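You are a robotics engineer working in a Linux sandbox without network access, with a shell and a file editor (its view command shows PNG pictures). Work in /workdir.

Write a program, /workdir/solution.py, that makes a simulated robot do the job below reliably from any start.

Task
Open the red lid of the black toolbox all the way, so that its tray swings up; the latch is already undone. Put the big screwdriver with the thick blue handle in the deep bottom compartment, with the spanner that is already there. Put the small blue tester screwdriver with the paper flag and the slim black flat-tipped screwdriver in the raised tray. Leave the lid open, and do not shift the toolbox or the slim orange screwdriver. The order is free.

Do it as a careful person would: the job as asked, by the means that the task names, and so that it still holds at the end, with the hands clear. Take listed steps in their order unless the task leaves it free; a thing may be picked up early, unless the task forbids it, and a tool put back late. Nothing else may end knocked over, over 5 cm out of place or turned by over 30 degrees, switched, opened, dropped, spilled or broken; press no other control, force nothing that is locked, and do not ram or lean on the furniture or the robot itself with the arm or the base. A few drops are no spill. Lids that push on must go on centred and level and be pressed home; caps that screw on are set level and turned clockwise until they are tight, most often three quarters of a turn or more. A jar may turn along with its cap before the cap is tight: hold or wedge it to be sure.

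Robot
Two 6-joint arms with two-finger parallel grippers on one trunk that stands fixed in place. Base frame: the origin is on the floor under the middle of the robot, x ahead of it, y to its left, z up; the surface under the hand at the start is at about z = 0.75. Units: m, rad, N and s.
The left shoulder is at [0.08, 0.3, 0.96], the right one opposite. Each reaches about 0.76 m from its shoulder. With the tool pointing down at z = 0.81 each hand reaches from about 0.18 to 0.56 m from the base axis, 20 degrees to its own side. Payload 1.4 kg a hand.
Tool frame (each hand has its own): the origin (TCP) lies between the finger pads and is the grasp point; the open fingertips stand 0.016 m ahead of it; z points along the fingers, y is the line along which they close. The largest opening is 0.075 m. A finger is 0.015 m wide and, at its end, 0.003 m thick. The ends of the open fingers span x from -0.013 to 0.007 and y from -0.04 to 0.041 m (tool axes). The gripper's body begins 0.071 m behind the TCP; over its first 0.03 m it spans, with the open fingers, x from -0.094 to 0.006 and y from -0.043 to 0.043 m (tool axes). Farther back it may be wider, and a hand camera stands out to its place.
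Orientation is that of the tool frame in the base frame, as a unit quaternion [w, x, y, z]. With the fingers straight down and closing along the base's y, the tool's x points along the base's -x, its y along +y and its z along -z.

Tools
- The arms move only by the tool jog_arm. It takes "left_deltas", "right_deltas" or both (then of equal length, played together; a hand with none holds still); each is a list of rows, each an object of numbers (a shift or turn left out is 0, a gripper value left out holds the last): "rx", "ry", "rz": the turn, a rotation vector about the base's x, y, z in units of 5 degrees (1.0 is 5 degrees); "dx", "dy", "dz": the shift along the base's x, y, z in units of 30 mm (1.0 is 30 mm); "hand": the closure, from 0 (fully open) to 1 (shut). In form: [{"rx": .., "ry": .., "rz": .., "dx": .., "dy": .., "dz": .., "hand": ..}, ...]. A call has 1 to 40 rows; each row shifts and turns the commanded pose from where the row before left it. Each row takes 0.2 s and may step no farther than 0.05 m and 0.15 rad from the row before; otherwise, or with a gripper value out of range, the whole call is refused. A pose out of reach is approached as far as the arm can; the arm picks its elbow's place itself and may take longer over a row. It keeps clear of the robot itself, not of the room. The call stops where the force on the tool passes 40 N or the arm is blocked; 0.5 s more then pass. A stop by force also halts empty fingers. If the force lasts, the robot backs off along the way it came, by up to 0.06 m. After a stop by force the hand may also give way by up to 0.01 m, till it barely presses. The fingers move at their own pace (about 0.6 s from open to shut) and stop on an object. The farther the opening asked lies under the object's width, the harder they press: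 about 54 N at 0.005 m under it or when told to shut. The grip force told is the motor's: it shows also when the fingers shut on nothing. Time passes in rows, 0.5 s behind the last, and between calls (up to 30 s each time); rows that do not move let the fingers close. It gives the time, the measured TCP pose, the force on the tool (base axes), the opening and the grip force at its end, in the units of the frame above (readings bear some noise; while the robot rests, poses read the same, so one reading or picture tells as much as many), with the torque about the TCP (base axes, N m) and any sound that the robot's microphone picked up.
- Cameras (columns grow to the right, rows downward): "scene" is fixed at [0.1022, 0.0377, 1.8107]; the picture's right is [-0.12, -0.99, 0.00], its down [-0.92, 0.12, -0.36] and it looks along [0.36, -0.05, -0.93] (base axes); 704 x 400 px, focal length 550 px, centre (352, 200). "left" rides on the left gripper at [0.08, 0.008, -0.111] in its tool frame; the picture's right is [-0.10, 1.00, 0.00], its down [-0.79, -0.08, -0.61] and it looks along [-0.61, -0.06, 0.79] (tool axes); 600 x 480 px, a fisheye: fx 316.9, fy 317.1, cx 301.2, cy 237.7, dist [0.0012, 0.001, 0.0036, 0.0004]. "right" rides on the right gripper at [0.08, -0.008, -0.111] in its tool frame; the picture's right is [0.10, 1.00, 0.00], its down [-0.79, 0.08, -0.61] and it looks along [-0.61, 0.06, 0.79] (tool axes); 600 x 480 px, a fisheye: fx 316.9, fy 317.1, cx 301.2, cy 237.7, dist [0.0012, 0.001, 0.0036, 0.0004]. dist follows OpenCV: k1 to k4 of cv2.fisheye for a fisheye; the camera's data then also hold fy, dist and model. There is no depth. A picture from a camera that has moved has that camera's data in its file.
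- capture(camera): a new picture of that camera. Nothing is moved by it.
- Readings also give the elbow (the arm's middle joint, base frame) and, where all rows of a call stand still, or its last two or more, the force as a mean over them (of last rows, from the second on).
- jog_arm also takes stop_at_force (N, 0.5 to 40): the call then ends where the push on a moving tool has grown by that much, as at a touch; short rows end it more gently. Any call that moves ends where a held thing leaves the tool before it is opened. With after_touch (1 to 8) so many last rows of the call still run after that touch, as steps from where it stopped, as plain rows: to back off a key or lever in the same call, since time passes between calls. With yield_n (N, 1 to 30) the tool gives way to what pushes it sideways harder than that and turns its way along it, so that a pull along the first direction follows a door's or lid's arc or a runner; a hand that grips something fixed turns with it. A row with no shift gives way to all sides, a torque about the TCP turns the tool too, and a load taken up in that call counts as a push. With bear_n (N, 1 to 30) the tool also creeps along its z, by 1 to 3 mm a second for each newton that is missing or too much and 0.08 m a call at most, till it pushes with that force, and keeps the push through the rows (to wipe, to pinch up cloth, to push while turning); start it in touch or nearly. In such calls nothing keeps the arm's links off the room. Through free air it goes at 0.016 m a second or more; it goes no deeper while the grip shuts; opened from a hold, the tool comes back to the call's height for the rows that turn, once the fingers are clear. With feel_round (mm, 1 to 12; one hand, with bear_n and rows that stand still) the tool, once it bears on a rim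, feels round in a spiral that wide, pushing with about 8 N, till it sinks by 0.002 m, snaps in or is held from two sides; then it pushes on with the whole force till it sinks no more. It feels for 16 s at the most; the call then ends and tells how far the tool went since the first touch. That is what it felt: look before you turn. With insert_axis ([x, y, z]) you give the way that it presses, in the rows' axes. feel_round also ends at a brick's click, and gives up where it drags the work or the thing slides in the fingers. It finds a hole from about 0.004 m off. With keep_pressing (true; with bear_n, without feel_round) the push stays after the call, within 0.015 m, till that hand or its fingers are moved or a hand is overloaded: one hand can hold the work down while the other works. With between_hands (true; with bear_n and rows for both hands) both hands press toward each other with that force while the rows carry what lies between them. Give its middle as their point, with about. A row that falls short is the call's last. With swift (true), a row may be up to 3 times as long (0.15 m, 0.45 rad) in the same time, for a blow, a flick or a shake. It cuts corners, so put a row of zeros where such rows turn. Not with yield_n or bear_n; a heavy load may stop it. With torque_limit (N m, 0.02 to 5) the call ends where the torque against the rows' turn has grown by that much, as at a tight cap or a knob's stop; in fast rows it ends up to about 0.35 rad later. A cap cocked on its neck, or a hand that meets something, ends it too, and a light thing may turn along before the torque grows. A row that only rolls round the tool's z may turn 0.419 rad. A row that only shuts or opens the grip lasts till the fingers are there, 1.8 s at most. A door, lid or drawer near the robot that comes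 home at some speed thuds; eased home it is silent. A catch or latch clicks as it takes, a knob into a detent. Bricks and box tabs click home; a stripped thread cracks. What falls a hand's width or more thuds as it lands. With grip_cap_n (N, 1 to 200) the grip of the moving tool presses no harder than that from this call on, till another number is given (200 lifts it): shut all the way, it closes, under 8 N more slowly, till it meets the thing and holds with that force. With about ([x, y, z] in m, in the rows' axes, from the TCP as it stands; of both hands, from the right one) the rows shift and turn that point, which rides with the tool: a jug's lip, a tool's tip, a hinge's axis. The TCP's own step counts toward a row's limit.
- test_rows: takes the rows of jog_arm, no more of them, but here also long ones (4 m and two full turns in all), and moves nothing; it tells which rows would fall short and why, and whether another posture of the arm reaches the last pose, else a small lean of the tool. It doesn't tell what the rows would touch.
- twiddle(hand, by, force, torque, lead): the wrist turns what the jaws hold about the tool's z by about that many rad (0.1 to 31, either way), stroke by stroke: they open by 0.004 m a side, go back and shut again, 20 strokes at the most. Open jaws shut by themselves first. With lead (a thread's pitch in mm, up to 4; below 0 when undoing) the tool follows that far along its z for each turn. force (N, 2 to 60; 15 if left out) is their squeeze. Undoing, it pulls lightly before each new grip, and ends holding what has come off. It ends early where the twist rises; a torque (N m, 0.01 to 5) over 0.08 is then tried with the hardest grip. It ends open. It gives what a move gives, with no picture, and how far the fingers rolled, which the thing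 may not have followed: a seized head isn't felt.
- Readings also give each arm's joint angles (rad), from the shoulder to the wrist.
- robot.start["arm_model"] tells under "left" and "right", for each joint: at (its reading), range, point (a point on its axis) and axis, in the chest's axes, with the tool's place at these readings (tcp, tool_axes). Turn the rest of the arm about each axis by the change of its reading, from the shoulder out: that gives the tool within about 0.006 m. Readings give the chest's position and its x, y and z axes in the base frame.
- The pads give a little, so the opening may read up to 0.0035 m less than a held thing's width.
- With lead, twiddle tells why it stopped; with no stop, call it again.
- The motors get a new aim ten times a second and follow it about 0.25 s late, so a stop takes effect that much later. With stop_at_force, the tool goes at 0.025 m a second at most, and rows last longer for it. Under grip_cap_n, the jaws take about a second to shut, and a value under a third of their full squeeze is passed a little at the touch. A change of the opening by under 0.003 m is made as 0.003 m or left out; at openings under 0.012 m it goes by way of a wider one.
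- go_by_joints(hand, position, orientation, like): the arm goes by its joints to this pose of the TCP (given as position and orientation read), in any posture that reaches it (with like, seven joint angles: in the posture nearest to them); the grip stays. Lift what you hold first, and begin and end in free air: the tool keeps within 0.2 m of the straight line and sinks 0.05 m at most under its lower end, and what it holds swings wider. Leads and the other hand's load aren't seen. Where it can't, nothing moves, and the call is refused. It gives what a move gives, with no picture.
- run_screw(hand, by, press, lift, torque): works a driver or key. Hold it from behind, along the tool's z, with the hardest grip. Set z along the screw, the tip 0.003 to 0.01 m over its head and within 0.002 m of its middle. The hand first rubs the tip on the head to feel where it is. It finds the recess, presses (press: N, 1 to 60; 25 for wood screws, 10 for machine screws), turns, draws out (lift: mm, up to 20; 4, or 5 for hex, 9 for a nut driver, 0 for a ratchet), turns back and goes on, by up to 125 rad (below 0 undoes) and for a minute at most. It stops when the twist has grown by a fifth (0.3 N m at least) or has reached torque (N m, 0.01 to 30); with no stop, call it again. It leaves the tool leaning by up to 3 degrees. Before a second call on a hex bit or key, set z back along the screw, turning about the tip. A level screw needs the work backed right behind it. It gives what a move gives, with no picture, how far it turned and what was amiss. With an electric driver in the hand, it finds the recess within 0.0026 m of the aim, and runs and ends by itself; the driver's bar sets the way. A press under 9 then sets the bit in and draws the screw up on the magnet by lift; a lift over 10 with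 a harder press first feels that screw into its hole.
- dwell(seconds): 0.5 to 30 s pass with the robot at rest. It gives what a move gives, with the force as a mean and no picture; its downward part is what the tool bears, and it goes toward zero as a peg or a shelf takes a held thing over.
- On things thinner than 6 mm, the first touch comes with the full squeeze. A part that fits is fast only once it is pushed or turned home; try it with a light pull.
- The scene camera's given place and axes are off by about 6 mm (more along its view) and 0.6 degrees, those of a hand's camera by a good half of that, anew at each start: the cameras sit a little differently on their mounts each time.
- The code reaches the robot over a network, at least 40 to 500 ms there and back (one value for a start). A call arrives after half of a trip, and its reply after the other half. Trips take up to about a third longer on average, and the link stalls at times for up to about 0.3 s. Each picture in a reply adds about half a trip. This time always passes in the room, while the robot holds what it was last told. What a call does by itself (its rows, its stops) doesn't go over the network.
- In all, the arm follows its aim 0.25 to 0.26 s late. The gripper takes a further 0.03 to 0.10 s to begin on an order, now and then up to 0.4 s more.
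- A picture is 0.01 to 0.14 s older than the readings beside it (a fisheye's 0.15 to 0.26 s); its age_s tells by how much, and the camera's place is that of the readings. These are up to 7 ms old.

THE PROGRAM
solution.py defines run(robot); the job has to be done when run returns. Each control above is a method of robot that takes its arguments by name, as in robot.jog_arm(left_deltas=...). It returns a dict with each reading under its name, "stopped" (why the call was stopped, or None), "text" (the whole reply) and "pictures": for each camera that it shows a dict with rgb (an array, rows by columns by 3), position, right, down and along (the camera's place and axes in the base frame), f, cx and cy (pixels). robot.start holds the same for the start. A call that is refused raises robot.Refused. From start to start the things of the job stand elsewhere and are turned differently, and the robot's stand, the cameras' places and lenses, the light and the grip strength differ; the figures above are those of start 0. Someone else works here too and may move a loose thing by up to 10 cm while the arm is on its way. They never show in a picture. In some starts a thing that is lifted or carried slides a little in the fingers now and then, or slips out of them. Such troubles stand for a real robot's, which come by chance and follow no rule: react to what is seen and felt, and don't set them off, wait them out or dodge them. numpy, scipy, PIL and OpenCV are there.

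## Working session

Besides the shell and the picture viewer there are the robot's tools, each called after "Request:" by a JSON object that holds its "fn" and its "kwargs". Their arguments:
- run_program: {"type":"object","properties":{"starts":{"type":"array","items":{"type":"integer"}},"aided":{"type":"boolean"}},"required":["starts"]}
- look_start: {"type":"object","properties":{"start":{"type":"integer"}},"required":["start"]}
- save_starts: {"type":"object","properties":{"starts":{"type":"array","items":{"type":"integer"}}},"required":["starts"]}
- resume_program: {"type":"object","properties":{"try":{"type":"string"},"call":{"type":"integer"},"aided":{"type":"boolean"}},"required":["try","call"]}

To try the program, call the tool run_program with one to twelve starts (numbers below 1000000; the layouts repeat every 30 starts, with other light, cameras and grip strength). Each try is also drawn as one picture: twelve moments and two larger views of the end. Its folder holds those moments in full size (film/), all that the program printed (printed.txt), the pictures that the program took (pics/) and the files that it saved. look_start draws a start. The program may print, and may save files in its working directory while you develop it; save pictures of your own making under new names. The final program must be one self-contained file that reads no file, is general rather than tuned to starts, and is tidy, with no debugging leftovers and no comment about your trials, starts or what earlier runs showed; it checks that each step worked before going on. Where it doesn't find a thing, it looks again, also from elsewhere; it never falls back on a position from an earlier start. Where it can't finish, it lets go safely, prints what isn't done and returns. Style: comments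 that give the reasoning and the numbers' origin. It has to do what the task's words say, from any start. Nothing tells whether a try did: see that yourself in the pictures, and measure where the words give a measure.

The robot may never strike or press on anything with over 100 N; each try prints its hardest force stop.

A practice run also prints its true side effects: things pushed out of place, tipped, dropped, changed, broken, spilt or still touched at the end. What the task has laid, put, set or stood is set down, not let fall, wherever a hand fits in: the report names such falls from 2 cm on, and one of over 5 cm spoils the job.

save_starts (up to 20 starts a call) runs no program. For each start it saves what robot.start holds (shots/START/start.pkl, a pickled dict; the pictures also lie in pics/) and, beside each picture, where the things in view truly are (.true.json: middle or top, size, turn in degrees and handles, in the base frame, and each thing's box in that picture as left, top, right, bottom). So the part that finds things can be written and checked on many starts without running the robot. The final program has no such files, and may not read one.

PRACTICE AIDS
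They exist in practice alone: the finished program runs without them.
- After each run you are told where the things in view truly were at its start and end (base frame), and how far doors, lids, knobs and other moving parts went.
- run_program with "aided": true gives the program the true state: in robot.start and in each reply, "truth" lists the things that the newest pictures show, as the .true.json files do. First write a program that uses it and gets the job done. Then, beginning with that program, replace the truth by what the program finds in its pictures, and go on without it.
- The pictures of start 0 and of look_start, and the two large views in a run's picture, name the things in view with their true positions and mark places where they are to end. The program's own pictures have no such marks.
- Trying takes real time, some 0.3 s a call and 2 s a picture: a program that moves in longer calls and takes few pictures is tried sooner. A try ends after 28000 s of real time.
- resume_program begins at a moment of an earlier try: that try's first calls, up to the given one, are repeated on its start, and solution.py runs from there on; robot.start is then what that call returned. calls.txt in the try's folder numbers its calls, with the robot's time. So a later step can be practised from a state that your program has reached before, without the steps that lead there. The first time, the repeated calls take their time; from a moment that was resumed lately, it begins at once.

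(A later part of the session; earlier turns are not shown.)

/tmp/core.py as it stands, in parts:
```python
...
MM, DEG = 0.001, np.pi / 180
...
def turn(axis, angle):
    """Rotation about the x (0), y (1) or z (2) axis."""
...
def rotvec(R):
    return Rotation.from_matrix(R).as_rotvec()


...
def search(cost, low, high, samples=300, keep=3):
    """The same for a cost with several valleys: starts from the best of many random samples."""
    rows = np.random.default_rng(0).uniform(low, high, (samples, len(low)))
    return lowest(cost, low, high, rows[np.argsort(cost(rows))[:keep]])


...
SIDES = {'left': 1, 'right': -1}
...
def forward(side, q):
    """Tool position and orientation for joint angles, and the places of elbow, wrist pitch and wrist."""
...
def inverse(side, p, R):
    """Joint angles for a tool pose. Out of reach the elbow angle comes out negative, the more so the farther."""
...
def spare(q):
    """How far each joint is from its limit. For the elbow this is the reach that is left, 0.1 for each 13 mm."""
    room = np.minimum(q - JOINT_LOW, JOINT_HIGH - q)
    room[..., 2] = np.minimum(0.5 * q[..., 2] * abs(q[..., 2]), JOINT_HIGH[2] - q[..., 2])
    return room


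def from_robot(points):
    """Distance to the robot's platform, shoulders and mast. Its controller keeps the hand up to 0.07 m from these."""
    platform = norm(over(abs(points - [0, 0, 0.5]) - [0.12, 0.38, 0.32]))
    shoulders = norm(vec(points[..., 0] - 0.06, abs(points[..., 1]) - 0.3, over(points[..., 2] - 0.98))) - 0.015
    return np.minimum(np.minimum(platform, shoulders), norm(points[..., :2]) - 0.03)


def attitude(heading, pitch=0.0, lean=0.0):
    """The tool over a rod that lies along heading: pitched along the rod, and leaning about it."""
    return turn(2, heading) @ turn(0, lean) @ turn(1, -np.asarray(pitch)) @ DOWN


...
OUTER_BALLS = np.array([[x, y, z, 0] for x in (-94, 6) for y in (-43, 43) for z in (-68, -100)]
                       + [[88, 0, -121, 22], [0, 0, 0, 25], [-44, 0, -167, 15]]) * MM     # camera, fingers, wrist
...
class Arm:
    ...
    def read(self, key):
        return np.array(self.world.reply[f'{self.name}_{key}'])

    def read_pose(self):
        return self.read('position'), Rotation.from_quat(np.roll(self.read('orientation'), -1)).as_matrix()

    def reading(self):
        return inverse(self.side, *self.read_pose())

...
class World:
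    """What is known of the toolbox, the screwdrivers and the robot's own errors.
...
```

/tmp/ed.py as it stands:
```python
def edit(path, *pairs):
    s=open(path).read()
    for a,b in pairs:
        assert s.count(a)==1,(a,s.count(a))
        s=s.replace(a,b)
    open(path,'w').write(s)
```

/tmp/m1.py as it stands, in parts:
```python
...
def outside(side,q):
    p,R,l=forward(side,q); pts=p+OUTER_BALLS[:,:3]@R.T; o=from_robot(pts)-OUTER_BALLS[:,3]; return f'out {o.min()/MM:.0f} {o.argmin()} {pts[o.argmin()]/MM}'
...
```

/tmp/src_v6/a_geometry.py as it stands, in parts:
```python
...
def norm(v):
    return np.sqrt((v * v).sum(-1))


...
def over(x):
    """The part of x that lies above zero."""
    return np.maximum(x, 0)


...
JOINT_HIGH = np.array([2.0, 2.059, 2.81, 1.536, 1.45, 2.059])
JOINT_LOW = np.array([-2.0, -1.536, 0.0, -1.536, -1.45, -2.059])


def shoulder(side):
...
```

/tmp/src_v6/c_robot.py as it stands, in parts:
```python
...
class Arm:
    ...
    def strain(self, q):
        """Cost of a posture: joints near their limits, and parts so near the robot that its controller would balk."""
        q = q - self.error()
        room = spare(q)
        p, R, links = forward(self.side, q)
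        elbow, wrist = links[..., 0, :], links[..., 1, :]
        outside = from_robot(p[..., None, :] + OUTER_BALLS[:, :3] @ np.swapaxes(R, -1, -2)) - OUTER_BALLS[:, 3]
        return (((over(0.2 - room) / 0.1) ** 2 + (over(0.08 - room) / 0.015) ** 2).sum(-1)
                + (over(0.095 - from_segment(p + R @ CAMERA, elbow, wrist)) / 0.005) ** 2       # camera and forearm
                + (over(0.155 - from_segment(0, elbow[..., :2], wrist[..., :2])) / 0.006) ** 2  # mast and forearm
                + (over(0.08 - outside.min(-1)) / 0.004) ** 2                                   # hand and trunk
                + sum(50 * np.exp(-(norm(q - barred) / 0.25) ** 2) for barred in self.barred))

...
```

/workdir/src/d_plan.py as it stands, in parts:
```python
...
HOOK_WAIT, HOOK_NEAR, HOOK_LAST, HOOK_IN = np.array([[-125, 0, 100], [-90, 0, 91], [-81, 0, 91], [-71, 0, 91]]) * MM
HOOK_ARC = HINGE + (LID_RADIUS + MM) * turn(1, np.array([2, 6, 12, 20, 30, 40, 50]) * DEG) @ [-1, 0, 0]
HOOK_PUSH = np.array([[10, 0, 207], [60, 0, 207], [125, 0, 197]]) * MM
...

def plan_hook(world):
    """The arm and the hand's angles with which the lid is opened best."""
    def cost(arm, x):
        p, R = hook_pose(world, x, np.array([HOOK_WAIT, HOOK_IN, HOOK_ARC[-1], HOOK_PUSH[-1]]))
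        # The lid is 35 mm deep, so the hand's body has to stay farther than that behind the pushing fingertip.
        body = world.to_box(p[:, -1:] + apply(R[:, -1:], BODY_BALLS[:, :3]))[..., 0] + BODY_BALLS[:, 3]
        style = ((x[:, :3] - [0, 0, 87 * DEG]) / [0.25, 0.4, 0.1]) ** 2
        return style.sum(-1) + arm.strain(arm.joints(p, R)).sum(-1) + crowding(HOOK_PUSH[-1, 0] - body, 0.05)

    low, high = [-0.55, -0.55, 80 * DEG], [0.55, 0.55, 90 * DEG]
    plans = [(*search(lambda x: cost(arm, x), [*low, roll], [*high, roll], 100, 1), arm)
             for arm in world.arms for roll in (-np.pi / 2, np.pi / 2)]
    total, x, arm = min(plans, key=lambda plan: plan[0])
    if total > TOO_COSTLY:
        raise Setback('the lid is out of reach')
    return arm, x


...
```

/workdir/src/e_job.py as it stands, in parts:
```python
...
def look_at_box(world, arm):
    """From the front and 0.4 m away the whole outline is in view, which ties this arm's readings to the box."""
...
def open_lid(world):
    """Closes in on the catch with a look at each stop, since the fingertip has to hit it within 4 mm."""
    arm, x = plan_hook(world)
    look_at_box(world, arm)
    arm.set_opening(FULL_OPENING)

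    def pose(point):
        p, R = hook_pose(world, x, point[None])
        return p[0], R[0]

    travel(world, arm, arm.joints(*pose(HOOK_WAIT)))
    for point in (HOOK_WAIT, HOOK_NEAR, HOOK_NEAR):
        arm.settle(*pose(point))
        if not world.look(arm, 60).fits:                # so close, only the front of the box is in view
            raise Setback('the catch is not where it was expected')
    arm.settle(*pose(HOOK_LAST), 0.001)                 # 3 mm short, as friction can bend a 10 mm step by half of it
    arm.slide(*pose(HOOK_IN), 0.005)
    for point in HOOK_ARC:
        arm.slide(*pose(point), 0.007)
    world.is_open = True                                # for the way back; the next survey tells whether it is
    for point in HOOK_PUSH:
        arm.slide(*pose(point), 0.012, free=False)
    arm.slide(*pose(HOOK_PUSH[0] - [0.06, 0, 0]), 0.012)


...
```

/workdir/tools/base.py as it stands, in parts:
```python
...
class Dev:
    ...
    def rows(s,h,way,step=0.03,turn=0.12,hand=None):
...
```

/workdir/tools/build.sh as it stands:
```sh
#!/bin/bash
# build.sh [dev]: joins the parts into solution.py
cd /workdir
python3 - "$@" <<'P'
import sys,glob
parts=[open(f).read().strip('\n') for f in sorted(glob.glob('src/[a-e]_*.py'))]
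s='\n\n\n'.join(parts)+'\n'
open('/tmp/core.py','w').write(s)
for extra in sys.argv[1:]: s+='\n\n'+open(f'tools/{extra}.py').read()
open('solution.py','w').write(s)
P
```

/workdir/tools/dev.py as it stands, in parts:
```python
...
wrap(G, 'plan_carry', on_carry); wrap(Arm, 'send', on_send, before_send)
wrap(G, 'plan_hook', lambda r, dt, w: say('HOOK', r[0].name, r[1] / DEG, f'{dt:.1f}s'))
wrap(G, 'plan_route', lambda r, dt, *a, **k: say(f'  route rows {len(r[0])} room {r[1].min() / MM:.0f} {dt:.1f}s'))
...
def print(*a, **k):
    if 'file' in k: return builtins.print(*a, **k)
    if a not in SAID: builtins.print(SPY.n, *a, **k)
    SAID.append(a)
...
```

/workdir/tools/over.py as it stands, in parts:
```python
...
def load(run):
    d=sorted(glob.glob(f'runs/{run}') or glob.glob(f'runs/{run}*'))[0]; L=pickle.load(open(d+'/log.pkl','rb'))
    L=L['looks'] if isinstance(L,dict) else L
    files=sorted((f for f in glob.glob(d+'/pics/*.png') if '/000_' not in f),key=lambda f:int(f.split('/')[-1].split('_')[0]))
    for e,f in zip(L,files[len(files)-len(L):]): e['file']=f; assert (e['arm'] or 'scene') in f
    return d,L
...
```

```bash
cd /workdir && cat /tmp/core.py > solution.py && cat >> solution.py <<'E'


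def run(robot):
    import pickle
    w = World(robot); out = []; rng = np.random.default_rng(1)
    while len(out) < 120:
        arm = w.arms[rng.integers(2)]
        R1 = attitude(rng.uniform(-0.55, 0.55), rng.uniform(78, 90) * DEG) @ turn(2, rng.choice([-1, 1]) * np.pi / 2)
        x, y = rng.uniform(0.3, 0.4), rng.uniform(-0.15, 0.15)
        qs = np.array([inverse(arm.side, np.array([x, y, z]), R1) for z in np.linspace(0.925, 0.857, 35)])
        if spare(qs).min() < 0.01: continue
        qs = np.vstack([np.linspace(arm.reading(), qs[0], 6)[1:-1], qs])
        p0, R0 = arm.read_pose(); rows = []
        for q in qs:
            p, R, _ = forward(arm.side, q)
            step = np.r_[(p - p0) / 0.03, rotvec(R @ R0.T) / (5 * DEG)]
            rows.append(dict(zip(('dx', 'dy', 'dz', 'rx', 'ry', 'rz'), step.tolist()))); p0, R0 = p, R
        try: text = robot.test_rows(**{f'{arm.name}_deltas': rows})['text']
        except robot.Refused as e: text = 'REF ' + str(e)
        out.append((arm.name, qs, text))
    pickle.dump(out, open('probe.pkl', 'wb'))
E
```

```text
(no output)
```

Request:
{"fn": "run_program", "kwargs": {"starts": [21], "aided": true}}

```text
start 21: the program ran to its end; ended at 22 s after 120 calls; force stops 0; side effects: toolbox lid was not taken as far as it goes; picture: runs/043_start21/film.png
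truly, at the start (base frame, m): toolbox lid middle [0.492, 0.0, 0.871], turned to -0.0 degrees (shut 0.0, open 120.0); big cross-head screwdriver middle [0.403, 0.276, 0.76], turned -90.0 degrees; mains tester screwdriver middle [0.471, -0.25, 0.756], turned 0.0 degrees; toolbox tray inside top [0.499, -0.025, 0.834], turned -90.0 degrees; slim flat screwdriver middle [0.618, 0.305, 0.755], turned -88.0 degrees; tester flag label middle [0.489, -0.27, 0.754], turned to 4.0 degrees (shut 0.0, open 170.0); slim cross-head screwdriver middle [0.561, -0.4, 0.755], turned 0.0 degrees; toolbox latch middle [0.415, 0.0, 0.81], turned to 160.0 degrees (shut 0.0, open 160.0); toolbox handle middle [0.521, 0.0, 0.88], turned to -0.0 degrees (shut 0.0, open 90.0); toolbox middle [0.489, 0.0, 0.797], turned -90.0 degrees
truly, at the end (base frame, m): toolbox lid middle [0.492, 0.0, 0.871], turned to -0.0 degrees (shut 0.0, open 120.0); big cross-head screwdriver middle [0.403, 0.276, 0.76], turned -90.0 degrees; mains tester screwdriver middle [0.471, -0.25, 0.756], turned 0.0 degrees; toolbox tray inside top [0.499, -0.025, 0.834], turned -90.0 degrees; slim flat screwdriver middle [0.618, 0.305, 0.755], turned -88.0 degrees; tester flag label middle [0.489, -0.27, 0.754], turned to 4.0 degrees (shut 0.0, open 170.0); slim cross-head screwdriver middle [0.561, -0.4, 0.755], turned 0.0 degrees; toolbox latch middle [0.415, 0.0, 0.81], turned to 160.0 degrees (shut 0.0, open 160.0); toolbox handle middle [0.521, 0.0, 0.88], turned to -0.0 degrees (shut 0.0, open 90.0); toolbox middle [0.489, 0.0, 0.797], turned -90.0 degrees
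truly, parts that move: toolbox lid turns from 0 (shut) to 120 (open) degrees: -0 at the start, -0 to -0 on the way, -0 at the end; tester flag label turns from 0 (shut) to 170 (open) degrees: 4 at the start, 4 to 4 on the way, 4 at the end; toolbox latch turns from 0 (shut) to 160 (open) degrees: 160 at the start, 160 to 160 on the way, 160 at the end; toolbox handle turns from 0 (shut) to 90 (open) degrees: -0 at the start, -0 to -0 on the way, -0 at the end
```

```bash
cd /workdir && python3 - <<'E'
import pickle,re,numpy as np
exec(open('/tmp/core.py').read())
np.set_printoptions(precision=3,suppress=True,linewidth=200)
P=pickle.load(open('runs/043_start21/probe.pkl','rb'))
print([t[:300] for _,_,t in P if 'every' not in t][:2])
rows=[];ok=[]
for name,qs,t in P:
    m=re.search(r'row (\d+): the arm would meet',t)
    if m and int(m[1])>5:
        k=int(m[1])-1; q=qs[k]; p,R,l=forward(SIDES[name],q)
        out=from_robot(p+OUTER_BALLS[:,:3]@R.T)-OUTER_BALLS[:,3]
        rows.append((l[1][0],l[1][2],from_robot(l[1]),l[2][0],l[2][2],from_robot(l[2]),out.min(),q[0]*SIDES[name],q[3],q[4]*SIDES[name]))
    elif not m:
        p,R,l=forward(SIDES[name],qs[-1]); ok.append((l[1][0],l[1][2],from_robot(l[1])))
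print(np.array(sorted(rows))[::2]); print(np.array(sorted(ok,key=lambda r:r[2]))[:8])
E
```

```text
["left hand would fall short: row 38, 39 (row 38: the arm would meet the robot's body; short by 0.005 m and 0.0 rad; no clear posture reaches the last pose from here; it does with the tool turned by [-0.017, 0.262, 0.0] rad about the base axes)", "right hand would fall short: row 28, 29, 30, 31, 32, 33, 34, 35, 36, 37, 38, 39 (row 28: the arm would meet the robot's body; short by 0.003 m and 0.0 rad; no clear posture reaches the last pose from here; it does with the tool turned by [0.0, 0.192, 0.192] rad about the base axes)"]
[[ 0.116  0.906  0.086  0.13   0.888  0.069  0.053 -1.377 -1.243  1.01 ]
 [ 0.122  0.925  0.095  0.134  0.889  0.07   0.055 -1.385 -0.767  1.257]
 [ 0.126  0.913  0.093  0.153  0.884  0.072  0.057 -1.155 -1.514  1.172]
 [ 0.13   0.901  0.082  0.15   0.892  0.078  0.063 -1.304 -1.447  0.913]
 [ 0.133  0.918  0.099  0.146  0.886  0.071  0.056 -1.376 -0.723  1.162]
 [ 0.134  0.9    0.081  0.156  0.884  0.074  0.059 -1.264 -1.432  1.19 ]
 [ 0.135  0.918  0.099  0.147  0.885  0.07   0.055 -1.381 -0.669  1.295]
 [ 0.135  0.921  0.102  0.152  0.885  0.072  0.057 -1.309 -0.916  1.278]
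 [ 0.137  0.901  0.083  0.157  0.886  0.075  0.06  -1.29  -1.337  1.37 ]
 [ 0.14   0.906  0.088  0.165  0.884  0.078  0.063 -1.206 -1.409  0.978]
 [ 0.141  0.904  0.086  0.163  0.883  0.076  0.061 -1.259 -1.302  0.946]
 [ 0.143  0.916  0.098  0.162  0.885  0.077  0.062 -1.28  -1.023  1.162]
 [ 0.146  0.9    0.085  0.167  0.896  0.089  0.074 -1.292 -1.363  1.084]
 [ 0.154  0.901  0.088  0.176  0.895  0.093  0.078 -1.27  -1.33   1.289]
 [ 0.156  0.901  0.089  0.187  0.88   0.09   0.073 -1.121 -1.441  1.383]
 [ 0.159  0.905  0.094  0.182  0.883  0.089  0.074 -1.233 -1.153  1.247]
 [ 0.161  0.9    0.09   0.184  0.893  0.097  0.082 -1.252 -1.306  0.83 ]
 [ 0.162  0.9    0.091  0.194  0.884  0.097  0.082 -1.122 -1.46   0.969]
 [ 0.163  0.918  0.107  0.186  0.881  0.09   0.075 -1.208 -0.919  1.378]
 [ 0.167  0.901  0.093  0.191  0.888  0.098  0.083 -1.233 -1.226  1.091]
 [ 0.168  0.901  0.094  0.193  0.894  0.104  0.089 -1.217 -1.327  1.292]
 [ 0.173  0.96   0.15   0.169  0.888  0.084  0.059 -1.295  0.861  1.426]
 [ 0.175  0.898  0.096  0.202  0.887  0.106  0.091 -1.195 -1.275  0.676]
 [ 0.178  0.899  0.098  0.203  0.877  0.1    0.086 -1.221 -1.034  1.138]
 [ 0.18   0.898  0.098  0.207  0.89   0.112  0.097 -1.194 -1.287  0.72 ]
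 [ 0.183  0.896  0.099  0.222  0.878  0.117  0.102 -0.994 -1.488  1.077]
 [ 0.186  0.894  0.099  0.214  0.892  0.118  0.103 -1.179 -1.365  1.002]
 [ 0.187  0.894  0.1    0.22   0.888  0.121  0.106 -1.107 -1.448  1.251]
 [ 0.189  0.893  0.101  0.215  0.89   0.118  0.103 -1.211 -1.229  1.127]
 [ 0.192  0.891  0.101  0.228  0.879  0.123  0.108 -1.068 -1.422  1.   ]
 [ 0.193  0.889  0.101  0.224  0.873  0.117  0.102 -1.133 -1.239  1.154]
 [ 0.198  0.886  0.102  0.229  0.882  0.126  0.111 -1.136 -1.376  1.063]]
[[0.144 0.909 0.092]
 [0.163 0.902 0.093]
 [0.161 0.903 0.093]
 [0.155 0.909 0.096]
 [0.143 0.913 0.096]
 [0.173 0.901 0.097]
 [0.149 0.913 0.097]
 [0.171 0.903 0.098]]
```

```bash
cd /workdir && tools/build.sh && sed -n 40,60p tools/plans.py && python3 tools/plans.py hook $(seq 0 29) > /tmp/h_old.txt; python3 - <<'E'
exec(open('/tmp/ed.py').read())
edit('src/c_robot.py',("""                + (over(0.08 - outside.min(-1)) / 0.004) ** 2                                   # hand and trunk
""","""                + (over(0.09 - norm(over(wrist[..., ::2] - LEDGE))) / 0.003) ** 2               # wrist and platform
                + (over(0.08 - outside.min(-1)) / 0.004) ** 2                                   # hand and trunk
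"""))
edit('src/a_geometry.py',("""JOINT_LOW = np.array([-2.0, -1.536, 0.0, -1.536, -1.45, -2.059])
""","""JOINT_LOW = np.array([-2.0, -1.536, 0.0, -1.536, -1.45, -2.059])
LEDGE = np.array([0.15, 0.82])                  # x and z of the platform's edge; test_rows keeps a wrist 82 mm off
"""))
edit('src/d_plan.py',("np.array([HOOK_WAIT, HOOK_IN, HOOK_ARC[-1], HOOK_PUSH[-1]])","np.array([HOOK_WAIT, HOOK_NEAR, HOOK_ARC[-1], HOOK_PUSH[-1]])"))
E
tools/build.sh; python3 tools/plans.py hook $(seq 0 29) > /tmp/h_new.txt; paste /tmp/h_old.txt /tmp/h_new.txt | awk -F'\t' '$1!=$2'
```

```text
    setup(s)
    try:
        arm,x=plan_hook(w); p,R=hook_pose(w,x,np.array([HOOK_WAIT,HOOK_IN,HOOK_ARC[-1],HOOK_PUSH[-1]]))
        q=arm.joints(p,R); v=view_posture(w, arm, w.from_box(0.08 * UP), 0.38, 45*DEG, 0); l=forward(arm.side,q)[2]
        route(arm,v[1]); out=f'{s:2d} {arm.name[0]} {x[:3]/DEG} {arm.strain(q).sum():.0f} mast {from_segment(0,l[:,0,:2],l[:,1,:2]).min()/MM:.0f} {route(arm,q[0])}'
    except Setback as e: out=f'{s:2d} HOOK {e}'
    w.is_open=True
    if not only:
        for t in w.tools[:3]: out+=carry(t)
    print(out,flush=True)Traceback (most recent call last):
  File "/workdir/tools/plans.py", line 43, in <module>
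    q=arm.joints(p,R); v=view_posture(w, arm, w.from_box(0.08 * UP), 0.38, 45*DEG, 0); l=forward(arm.side,q)[2]
                         ~~~~~~~~~~~~^^^^^^^^^^^^^^^^^^^^^^^^^^^^^^^^^^^^^^^^^^^^^^^^
TypeError: view_posture() takes 5 positional arguments but 6 were given
Traceback (most recent call last):
  File "/workdir/tools/plans.py", line 43, in <module>
    q=arm.joints(p,R); v=view_posture(w, arm, w.from_box(0.08 * UP), 0.38, 45*DEG, 0); l=forward(arm.side,q)[2]
                         ~~~~~~~~~~~~^^^^^^^^^^^^^^^^^^^^^^^^^^^^^^^^^^^^^^^^^^^^^^^^
TypeError: view_posture() takes 5 positional arguments but 6 were given
```

```bash
cd /workdir && sed -i 's/45\*DEG, 0); l=/45*DEG); l=/' tools/plans.py && python3 tools/plans.py hook $(seq 0 29) > /tmp/h_new.txt; cp /tmp/core.py /tmp/core_new.py; python3 -c "
import glob
open('/tmp/core.py','w').write('\n\n\n'.join(open(f).read().strip('\n') for f in sorted(glob.glob('/tmp/src_v6/[a-e]_*.py')))+'\n')"; python3 tools/plans.py hook $(seq 0 29) > /tmp/h_old.txt; cp /tmp/core_new.py /tmp/core.py; paste /tmp/h_old.txt /tmp/h_new.txt | awk -F'\t' '$1!=$2'
```

```text
 0 l [-0. -0. 87.] 0 mast 179 22/34/40	 0 l [-0. -0. 87.] 0 mast 179 22/34/39
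 1 r [-0. 15. 82.] 7 mast 159 20/34/39	 1 r [-0.  0. 80.] 4 mast 158 20/34/39
 3 r [-1. -0. 84.] 0 mast 155 21/34/39	 3 r [-1. -0. 84.] 0 mast 155 21/34/40
 7 r [-11.   0.  81.] 0 mast 281 20/34/39	 7 r [-11.  -0.  81.] 0 mast 281 20/34/39
 8 l [-0. -0. 87.] 0 mast 178 22/34/40	 8 l [-0. -0. 87.] 0 mast 178 22/34/39
 9 l [ 0.  0. 87.] 0 mast 156 21/34/40	 9 r [ 0. -0. 86.] 0 mast 154 21/34/39
10 r [-0. -0. 87.] 0 mast 179 23/34/39	10 r [-0. -0. 87.] 0 mast 179 22/34/39
12 l [-0. -0. 87.] 0 mast 190 21/34/39	12 r [-0. -0. 87.] 0 mast 188 21/34/39
13 l [-0.  0. 87.] 0 mast 217 17/34/40	13 l [ 1. -0. 86.] 0 mast 220 17/34/39
14 r [-0. -0. 87.] 0 mast 183 22/34/39	14 r [-0. -0. 87.] 0 mast 183 22/34/40
16 l [-12.   0.  86.] 0 mast 153 13/34/40	16 l [-12.  -0.  86.] 0 mast 153 13/34/40
19 r [ 0. -1. 85.] 0 mast 292 17/34/39	19 r [ 0. -1. 85.] 0 mast 292 18/34/40
20 l [-15.  -7.  87.] 0 mast 153 13/34/40	20 l [-14.   0.  85.] 1 mast 152 13/34/40
21 l [-0. -0. 87.] 0 mast 159 21/34/40	21 r [-0. -0. 87.] 0 mast 162 21/34/39
24 r [-27.  -0.  80.] 0 mast 299 19/34/40	24 r [-28.  -0.  80.] 0 mast 299 19/34/40
28 r [-0. -0. 87.] 0 mast 222 22/34/39	28 r [-0. -0. 87.] 0 mast 222 22/34/40
```

```bash
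cd /workdir && python3 - <<'E'
exec(open('/tmp/ed.py').read())
edit('src/c_robot.py',("(over(0.09 - norm(over(wrist[..., ::2] - LEDGE))) / 0.003) ** 2               # wrist","(over(0.097 - norm(over(wrist[..., ::2] - LEDGE))) / 0.005) ** 2              # wrist"))
edit('src/d_plan.py',("def plan_hook(world):\n    \"\"\"The arm and the hand's angles with which the lid is opened best.\"\"\"","def plan_hook(world, arms):\n    \"\"\"That one of these arms, and its hand's angles, with which the lid is opened best.\"\"\""),
("for arm in world.arms for roll in (-np.pi / 2, np.pi / 2)]","for arm in arms for roll in (-np.pi / 2, np.pi / 2)]"))
edit('src/e_job.py',("""    arm, x = plan_hook(world)
    look_at_box(world, arm)
""","""    arm, _ = plan_hook(world, world.arms)
    look_at_box(world, arm)
    _, x = plan_hook(world, [arm])                      # now that its errors are known
"""))
E
sed -i 's/plan_hook(w)/plan_hook(w,w.arms)/; s/np.array(\[HOOK_WAIT,HOOK_IN,/np.array([HOOK_WAIT,HOOK_NEAR,/; s/ mast {from/ ledge {norm(over(l[:,1,::2]-LEDGE)).min()\/MM:.0f} mast {from/' tools/plans.py; sed -i "s/lambda r, dt, w: say('HOOK'/lambda r, dt, w, *a: say('HOOK'/" tools/dev.py; tools/build.sh; awk 'length>120 {print FILENAME": "FNR}' src/*.py; python3 tools/plans.py hook 1 3 5 9 16 20 21 12 0 8
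```

```text
 1 r [-0.  0. 80.] 4 ledge 122 mast 158 20/34/39
 3 r [-1. -0. 84.] 0 ledge 97 mast 155 21/34/40
 5 l [-5. -0. 83.] 0 ledge 97 mast 154 19/34/39
 9 l [ 2.  0. 85.] 0 ledge 97 mast 157 21/34/40
16 l [-12.  -0.  85.] 0 ledge 97 mast 153 13/34/40
20 r [-17.  -0.  81.] 0 ledge 120 mast 237 20/34/40
21 r [ 0. -0. 85.] 0 ledge 97 mast 160 21/34/39
12 r [-0.  0. 87.] 0 ledge 100 mast 188 22/34/39
 0 l [-0. -0. 87.] 0 ledge 102 mast 179 22/34/40
 8 l [-0.  0. 87.] 0 ledge 102 mast 178 22/34/40
```

```bash
cd /workdir && python3 - <<'E'
exec(open('/tmp/ed.py').read())
edit('src/a_geometry.py',("""LEDGE = np.array([0.15, 0.82])                  # x and z of the platform's edge; test_rows keeps a wrist 82 mm off
""","""LEDGE = np.array([0.15, 0.82])                  # the platform's edge (x, z); test_rows refuses a wrist within 82 mm
"""))
E
tools/build.sh dev; awk 'length>120 {print FILENAME": "FNR}' src/*.py; cat > tools/shift.py <<'E'
"""shift.py RUNPREFIX: hook attempts, the last approach errors and setbacks of each run"""
import glob, re, sys
for f in sorted(glob.glob(f'runs/{sys.argv[1]}*/log.txt')):
    t = open(f).read(); head = t[:t.find('PLAN')]
    offs = re.findall(r'rows \d+ to \[ ?(-(?:10|9|8)\d\.\d) +\S+ +1[23]\d\.\d\] off \[(.*?)\]', head)
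    print(f.split('/')[1], re.findall(r'HOOK (\S+ \[.*?\])', t)[-1], t.count('HOOK') // 2, 'setbacks', t.count('SETBACK'),
          ' '.join(f"{a}:({','.join(b.split())})" for a, b in offs[-5:-2]), 'worst', max(abs(float(v)) for _, b in offs for v in b.split()))
E
```

```text
(no output)
```

Request:
{"fn": "run_program", "kwargs": {"starts": [310011,310029,310006,310010,310025,310041]}}

```text
start 310011: the program ran to its end; ended at 213 s after 112 calls; force stops 0; side effects: none; picture: runs/044_start310011/film.png
truly, at the start (base frame, m): toolbox lid middle [0.492, 0.0, 0.871], turned to -0.0 degrees (shut 0.0, open 120.0); big cross-head screwdriver middle [0.403, 0.276, 0.76], turned -90.0 degrees; mains tester screwdriver middle [0.471, -0.25, 0.756], turned 0.0 degrees; toolbox tray inside top [0.499, -0.025, 0.834], turned -90.0 degrees; slim flat screwdriver middle [0.618, 0.305, 0.755], turned -88.0 degrees; tester flag label middle [0.489, -0.27, 0.754], turned to 4.0 degrees (shut 0.0, open 170.0); slim cross-head screwdriver middle [0.561, -0.4, 0.755], turned 0.0 degrees; toolbox latch middle [0.415, 0.0, 0.81], turned to 160.0 degrees (shut 0.0, open 160.0); toolbox handle middle [0.521, 0.0, 0.88], turned to -0.0 degrees (shut 0.0, open 90.0); toolbox middle [0.489, 0.0, 0.797], turned -90.0 degrees
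truly, at the end (base frame, m): toolbox lid middle [0.627, 0.0, 0.897], turned to 120.0 degrees (shut 0.0, open 120.0); big cross-head screwdriver middle [0.47, -0.005, 0.767], turned -93.0 degrees; toolbox bottom top [0.481, 0.0, 0.754], turned -90.0 degrees; mains tester screwdriver middle [0.583, -0.023, 0.868], turned 91.0 degrees; toolbox tray inside top [0.574, -0.025, 0.862], turned -90.0 degrees; slim flat screwdriver middle [0.558, -0.014, 0.867], turned -100.0 degrees
truly, parts that move: toolbox lid turns from 0 (shut) to 120 (open) degrees: -0 at the start, -0 to 120 on the way, 120 at the end; tester flag label turns from 0 (shut) to 170 (open) degrees: 4 at the start, 4 to 4.1 on the way, 4.1 at the end; toolbox latch turns from 0 (shut) to 160 (open) degrees: 160 at the start, 160 to 160 on the way, 160 at the end; toolbox handle turns from 0 (shut) to 90 (open) degrees: -0 at the start, -0 to -0 on the way, 0 at the end; toolbox tray turns from 0 (shut) to 120 (open) degrees: 120 at the start, 120 to 120 on the way, 120 at the end; right tray link turns from 0 (shut) to 120 (open) degrees: 120 at the start, 120 to 120 on the way, 120 at the end; left tray link turns from 0 (shut) to 120 (open) degrees: 120 at the start, 120 to 120 on the way, 120 at the end
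112 Done: the lid is open and the screwdrivers are in their places.
112 END cpu 34

start 310029: the program ran to its end; ended at 272 s after 119 calls; force stops 0; side effects: none; picture: runs/044_start310029/film.png
truly, at the start (base frame, m): toolbox lid middle [0.484, 0.0, 0.871], turned to -0.0 degrees (shut 0.0, open 120.0); big cross-head screwdriver middle [0.395, 0.276, 0.76], turned -90.0 degrees; mains tester screwdriver middle [0.53, -0.246, 0.756], turned 138.0 degrees; toolbox tray inside top [0.491, -0.025, 0.834], turned -90.0 degrees; slim flat screwdriver middle [0.654, 0.312, 0.755], turned 61.0 degrees; tester flag label middle [0.529, -0.219, 0.754], turned to 4.0 degrees (shut 0.0, open 170.0); slim cross-head screwdriver middle [0.553, -0.4, 0.755], turned 0.0 degrees; toolbox latch middle [0.407, 0.0, 0.81], turned to 160.0 degrees (shut 0.0, open 160.0); toolbox handle middle [0.513, 0.0, 0.88], turned to -0.0 degrees (shut 0.0, open 90.0); toolbox middle [0.481, 0.0, 0.797], turned -90.0 degrees
truly, at the end (base frame, m): toolbox lid middle [0.619, 0.0, 0.897], turned to 120.0 degrees (shut 0.0, open 120.0); big cross-head screwdriver middle [0.466, -0.004, 0.768], turned -87.0 degrees; toolbox bottom top [0.473, 0.0, 0.754], turned -90.0 degrees; mains tester screwdriver middle [0.59, -0.032, 0.868], turned -94.0 degrees; toolbox tray inside top [0.566, -0.025, 0.862], turned -90.0 degrees; slim flat screwdriver middle [0.556, -0.016, 0.867], turned -94.0 degrees
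truly, parts that move: toolbox lid turns from 0 (shut) to 120 (open) degrees: -0 at the start, -0 to 120 on the way, 120 at the end; tester flag label turns from 0 (shut) to 170 (open) degrees: 4 at the start, -20.4 to 4.1 on the way, -8.7 at the end; toolbox latch turns from 0 (shut) to 160 (open) degrees: 160 at the start, 160 to 160 on the way, 160 at the end; toolbox handle turns from 0 (shut) to 90 (open) degrees: -0 at the start, -0 to -0 on the way, 0 at the end; toolbox tray turns from 0 (shut) to 120 (open) degrees: 120 at the start, 120 to 120 on the way, 120 at the end; right tray link turns from 0 (shut) to 120 (open) degrees: 120 at the start, 120 to 120 on the way, 120 at the end; left tray link turns from 0 (shut) to 120 (open) degrees: 120 at the start, 120 to 120 on the way, 120 at the end
119 Done: the lid is open and the screwdrivers are in their places.
119 END cpu 33

start 310006: the program ran to its end; ended at 219 s after 121 calls; force stops 0; side effects: none; picture: runs/044_start310006/film.png
truly, at the start (base frame, m): toolbox lid middle [0.489, -0.182, 0.871], turned to -0.0 degrees (shut 0.0, open 120.0); big cross-head screwdriver middle [0.4, 0.094, 0.76], turned -90.0 degrees; mains tester screwdriver middle [0.443, -0.424, 0.756], turned 123.0 degrees; toolbox tray inside top [0.496, -0.207, 0.834], turned -90.0 degrees; slim flat screwdriver middle [0.475, 0.134, 0.755], turned -109.0 degrees; toolbox latch middle [0.412, -0.182, 0.81], turned to 160.0 degrees (shut 0.0, open 160.0); toolbox handle middle [0.518, -0.182, 0.88], turned to -0.0 degrees (shut 0.0, open 90.0); tester flag label middle [0.45, -0.398, 0.754], turned to 4.0 degrees (shut 0.0, open 170.0); toolbox middle [0.486, -0.182, 0.797], turned -90.0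 degrees; slim cross-head screwdriver middle [0.558, -0.582, 0.755], turned 0.0 degrees; right cable port cover middle [0.75, -0.399, 0.738], turned -90.0 degrees
truly, at the end (base frame, m): toolbox lid middle [0.624, -0.182, 0.897], turned to 120.0 degrees (shut 0.0, open 120.0); big cross-head screwdriver middle [0.46, -0.178, 0.763], turned 83.0 degrees; toolbox bottom top [0.478, -0.182, 0.754], turned -90.0 degrees; mains tester screwdriver middle [0.593, -0.201, 0.868], turned 86.0 degrees; toolbox tray inside top [0.571, -0.207, 0.862], turned -90.0 degrees; slim flat screwdriver middle [0.573, -0.202, 0.867], turned -98.0 degrees; slim cross-head screwdriver middle [0.558, -0.582, 0.755], turned 0.0 degrees
truly, parts that move: toolbox lid turns from 0 (shut) to 120 (open) degrees: -0 at the start, -0 to 120 on the way, 120 at the end; toolbox latch turns from 0 (shut) to 160 (open) degrees: 160 at the start, 160 to 160 on the way, 160 at the end; toolbox handle turns from 0 (shut) to 90 (open) degrees: -0 at the start, -0 to -0 on the way, 0 at the end; tester flag label turns from 0 (shut) to 170 (open) degrees: 4 at the start, -58.9 to 4 on the way, -58.9 at the end; toolbox tray turns from 0 (shut) to 120 (open) degrees: 120 at the start, 120 to 120 on the way, 120 at the end; right tray link turns from 0 (shut) to 120 (open) degrees: 120 at the start, 120 to 120 on the way, 120 at the end; left tray link turns from 0 (shut) to 120 (open) degrees: 120 at the start, 120 to 120 on the way, 120 at the end
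121 Done: the lid is open and the screwdrivers are in their places.
121 END cpu 30

start 310010: the program ran to its end; ended at 259 s after 120 calls; force stops 0; side effects: none; picture: runs/044_start310010/film.png
truly, at the start (base frame, m): toolbox lid middle [0.489, -0.203, 0.871], turned to -0.0 degrees (shut 0.0, open 120.0); big cross-head screwdriver middle [0.474, 0.152, 0.76], turned 175.0 degrees; mains tester screwdriver middle [0.554, -0.426, 0.756], turned 19.0 degrees; toolbox tray inside top [0.496, -0.228, 0.834], turned -90.0 degrees; slim flat screwdriver middle [0.505, 0.087, 0.755], turned 176.0 degrees; toolbox latch middle [0.412, -0.203, 0.81], turned to 160.0 degrees (shut 0.0, open 160.0); toolbox handle middle [0.518, -0.203, 0.88], turned to -0.0 degrees (shut 0.0, open 90.0); toolbox middle [0.486, -0.203, 0.797], turned -90.0 degrees; tester flag label middle [0.578, -0.439, 0.754], turned to 4.0 degrees (shut 0.0, open 170.0); slim cross-head screwdriver middle [0.558, -0.603, 0.755], turned 0.0 degrees; right cable port cover middle [0.75, -0.399, 0.738], turned -90.0 degrees
truly, at the end (base frame, m): toolbox lid middle [0.624, -0.203, 0.897], turned to 120.0 degrees (shut 0.0, open 120.0); big cross-head screwdriver middle [0.474, -0.212, 0.768], turned -87.0 degrees; toolbox bottom top [0.478, -0.203, 0.754], turned -90.0 degrees; mains tester screwdriver middle [0.59, -0.215, 0.868], turned 88.0 degrees; toolbox tray inside top [0.571, -0.228, 0.862], turned -90.0 degrees; slim flat screwdriver middle [0.567, -0.23, 0.867], turned -94.0 degrees; steel parts dish middle [0.33, 0.99, 0.762], turned -90.0 degrees
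truly, parts that move: toolbox lid turns from 0 (shut) to 120 (open) degrees: -0 at the start, -0 to 120 on the way, 120 at the end; toolbox latch turns from 0 (shut) to 160 (open) degrees: 160 at the start, 160 to 160 on the way, 160 at the end; toolbox handle turns from 0 (shut) to 90 (open) degrees: -0 at the start, -0 to -0 on the way, 0 at the end; tester flag label turns from 0 (shut) to 170 (open) degrees: 4 at the start, -61.5 to 4.1 on the way, -61.5 at the end; toolbox tray turns from 0 (shut) to 120 (open) degrees: 120 at the start, 120 to 120 on the way, 120 at the end; left tray link turns from 0 (shut) to 120 (open) degrees: 120 at the start, 120 to 120 on the way, 120 at the end; right tray link turns from 0 (shut) to 120 (open) degrees: 120 at the start, 120 to 120 on the way, 120 at the end
120 Done: the lid is open and the screwdrivers are in their places.
120 END cpu 35

start 310025: the program ran to its end; ended at 227 s after 115 calls; force stops 0; side effects: none; picture: runs/044_start310025/film.png
truly, at the start (base frame, m): toolbox lid middle [0.455, -0.05, 0.871], turned to -0.0 degrees (shut 0.0, open 120.0); big cross-head screwdriver middle [0.366, 0.226, 0.76], turned -90.0 degrees; mains tester screwdriver middle [0.539, -0.399, 0.756], turned 164.0 degrees; toolbox tray inside top [0.462, -0.075, 0.834], turned -90.0 degrees; slim flat screwdriver middle [0.576, 0.219, 0.755], turned -92.0 degrees; tester flag label middle [0.527, -0.374, 0.754], turned to 4.0 degrees (shut 0.0, open 170.0); slim cross-head screwdriver middle [0.524, -0.45, 0.755], turned 0.0 degrees; toolbox latch middle [0.378, -0.05, 0.81], turned to 160.0 degrees (shut 0.0, open 160.0); toolbox handle middle [0.484, -0.05, 0.88], turned to -0.0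 degrees (shut 0.0, open 90.0); toolbox middle [0.452, -0.05, 0.797], turned -90.0 degrees; right cable port cover middle [0.8, -0.399, 0.738], turned -90.0 degrees
truly, at the end (base frame, m): toolbox lid middle [0.59, -0.05, 0.897], turned to 120.0 degrees (shut 0.0, open 120.0); big cross-head screwdriver middle [0.434, -0.052, 0.768], turned -88.0 degrees; toolbox bottom top [0.444, -0.05, 0.754], turned -90.0 degrees; mains tester screwdriver middle [0.551, -0.074, 0.868], turned -94.0 degrees; toolbox tray inside top [0.537, -0.075, 0.862], turned -90.0 degrees; slim flat screwdriver middle [0.526, -0.057, 0.866], turned -97.0 degrees
truly, parts that move: toolbox lid turns from 0 (shut) to 120 (open) degrees: -0 at the start, -0 to 120 on the way, 120 at the end; tester flag label turns from 0 (shut) to 170 (open) degrees: 4 at the start, -57.5 to 4 on the way, -57.4 at the end; toolbox latch turns from 0 (shut) to 160 (open) degrees: 160 at the start, 160 to 160 on the way, 160 at the end; toolbox handle turns from 0 (shut) to 90 (open) degrees: -0 at the start, -0 to -0 on the way, 0 at the end; toolbox tray turns from 0 (shut) to 120 (open) degrees: 120 at the start, 120 to 120 on the way, 120 at the end; left tray link turns from 0 (shut) to 120 (open) degrees: 120 at the start, 120 to 120 on the way, 120 at the end; right tray link turns from 0 (shut) to 120 (open) degrees: 120 at the start, 120 to 120 on the way, 120 at the end
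115 Done: the lid is open and the screwdrivers are in their places.
115 END cpu 33

start 310041: the program ran to its end; ended at 243 s after 114 calls; force stops 0; side effects: none; picture: runs/044_start310041/film.png
truly, at the start (base frame, m): toolbox lid middle [0.492, 0.0, 0.871], turned to -0.0 degrees (shut 0.0, open 120.0); big cross-head screwdriver middle [0.403, 0.276, 0.76], turned -90.0 degrees; mains tester screwdriver middle [0.471, -0.25, 0.756], turned 0.0 degrees; toolbox tray inside top [0.499, -0.025, 0.834], turned -90.0 degrees; slim flat screwdriver middle [0.618, 0.305, 0.755], turned -88.0 degrees; tester flag label middle [0.489, -0.27, 0.754], turned to 4.0 degrees (shut 0.0, open 170.0); slim cross-head screwdriver middle [0.561, -0.4, 0.755], turned 0.0 degrees; toolbox latch middle [0.415, 0.0, 0.81], turned to 160.0 degrees (shut 0.0, open 160.0); toolbox handle middle [0.521, 0.0, 0.88], turned to -0.0 degrees (shut 0.0, open 90.0); toolbox middle [0.489, 0.0, 0.797], turned -90.0 degrees
truly, at the end (base frame, m): toolbox lid middle [0.627, 0.0, 0.897], turned to 120.0 degrees (shut 0.0, open 120.0); big cross-head screwdriver middle [0.471, 0.001, 0.768], turned -88.0 degrees; toolbox bottom top [0.481, 0.0, 0.754], turned -90.0 degrees; mains tester screwdriver middle [0.58, -0.021, 0.868], turned 94.0 degrees; toolbox tray inside top [0.574, -0.025, 0.862], turned -90.0 degrees; slim flat screwdriver middle [0.563, -0.014, 0.867], turned -96.0 degrees
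truly, parts that move: toolbox lid turns from 0 (shut) to 120 (open) degrees: -0 at the start, -0 to 120 on the way, 120 at the end; tester flag label turns from 0 (shut) to 170 (open) degrees: 4 at the start, 4 to 4.1 on the way, 4.1 at the end; toolbox latch turns from 0 (shut) to 160 (open) degrees: 160 at the start, 160 to 160 on the way, 160 at the end; toolbox handle turns from 0 (shut) to 90 (open) degrees: -0 at the start, -0 to -0 on the way, 0 at the end; left tray link turns from 0 (shut) to 120 (open) degrees: 120 at the start, 120 to 120 on the way, 120 at the end; toolbox tray turns from 0 (shut) to 120 (open) degrees: 120 at the start, 120 to 120 on the way, 120 at the end; right tray link turns from 0 (shut) to 120 (open) degrees: 120 at the start, 120 to 120 on the way, 120 at the end
114 Done: the lid is open and the screwdrivers are in their places.
114 END cpu 36
```

```bash
cd /workdir && python3 tools/shift.py 044; cp -r src /tmp/src_v7; grep -n -i -E "trial|run [0-9]|start [0-9]|earlier run|showed|debug|tuned" src/*.py
```

```text
044_start310006 left [ -7.7  -2.9  86.3 -90. ] 1 setbacks 0 -102.6:(-0.2,0.5,0.4) -93.6:(-0.7,1.5,-0.3) -93.6:(-0.6,0.3,0.7) worst 4.2
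044_start310010 left [-17.9  -6.6  85.9 -90. ] 1 setbacks 0 -93.8:(0.1,1.4,0.9) -93.8:(-0.3,-0.5,1.4) -93.8:(0.4,-0.2,0.7) worst 3.8
044_start310011 right [ -0.5  -0.   85.6 -90. ] 1 setbacks 0 -101.6:(1.,-0.3,0.9) -92.6:(0.,-0.2,0.6) worst 3.2
044_start310025 left [ -4.9  -0.   83.7 -90. ] 1 setbacks 0 -100.7:(-0.1,0.5,1.3) -100.7:(0.4,-0.5,0.5) -91.7:(0.7,0.6,0.6) worst 1.3
044_start310029 right [  0.   -0.8  85.5 -90. ] 1 setbacks 0 -92.5:(0.9,-0.1,0.5) -92.5:(-0.8,0.4,-1.8) -92.5:(0.3,-0.8,0.3) worst 2.9
044_start310041 left [ 1.  -0.  85.9 90. ] 1 setbacks 0 -101.9:(0.8,0.2,0.3) -92.9:(0.5,0.,0.7) worst 1.9
```

View /workdir/runs/044_start310006/film.png

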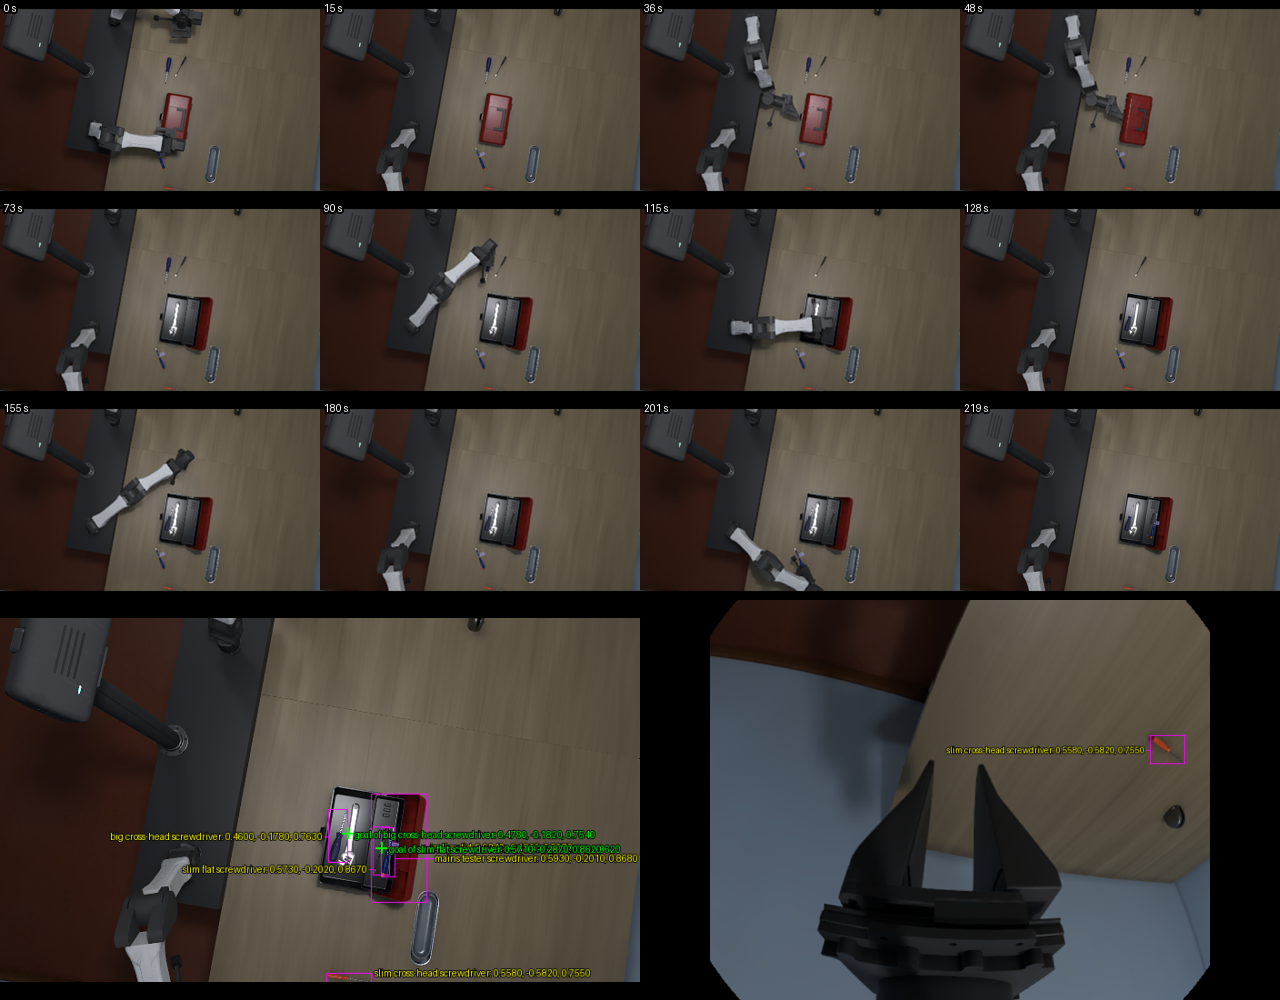

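```bash
cd /workdir && tools/build.sh && cp solution.py /tmp/clean_v7.py && md5sum solution.py && python3 - <<'E'
import ast
src=open('/workdir/solution.py').read(); tree=ast.parse(src)
defined={n.name for n in ast.walk(tree) if isinstance(n,(ast.FunctionDef,ast.ClassDef))}
for n in tree.body:
    if isinstance(n,ast.Assign):
        defined|={m.id for t in n.targets for m in ast.walk(t) if isinstance(m,ast.Name)}
    if isinstance(n,(ast.Import,ast.ImportFrom)): defined|={(a.asname or a.name) for a in n.names}
used={n.id for n in ast.walk(tree) if isinstance(n,ast.Name) and isinstance(n.ctx,ast.Load)}|{n.attr for n in ast.walk(tree) if isinstance(n,ast.Attribute)}
print('unused:',sorted(defined-used)); print('open(' in src.replace('is_open(','').replace('_open(',''), 'truth' in src, max(map(len,src.split('\n'))))
E
```

```text
acef8a10c520780a3e8980bbfa183e97  solution.py
unused: ['__call__', '__init__', 'run']
False False 120
```

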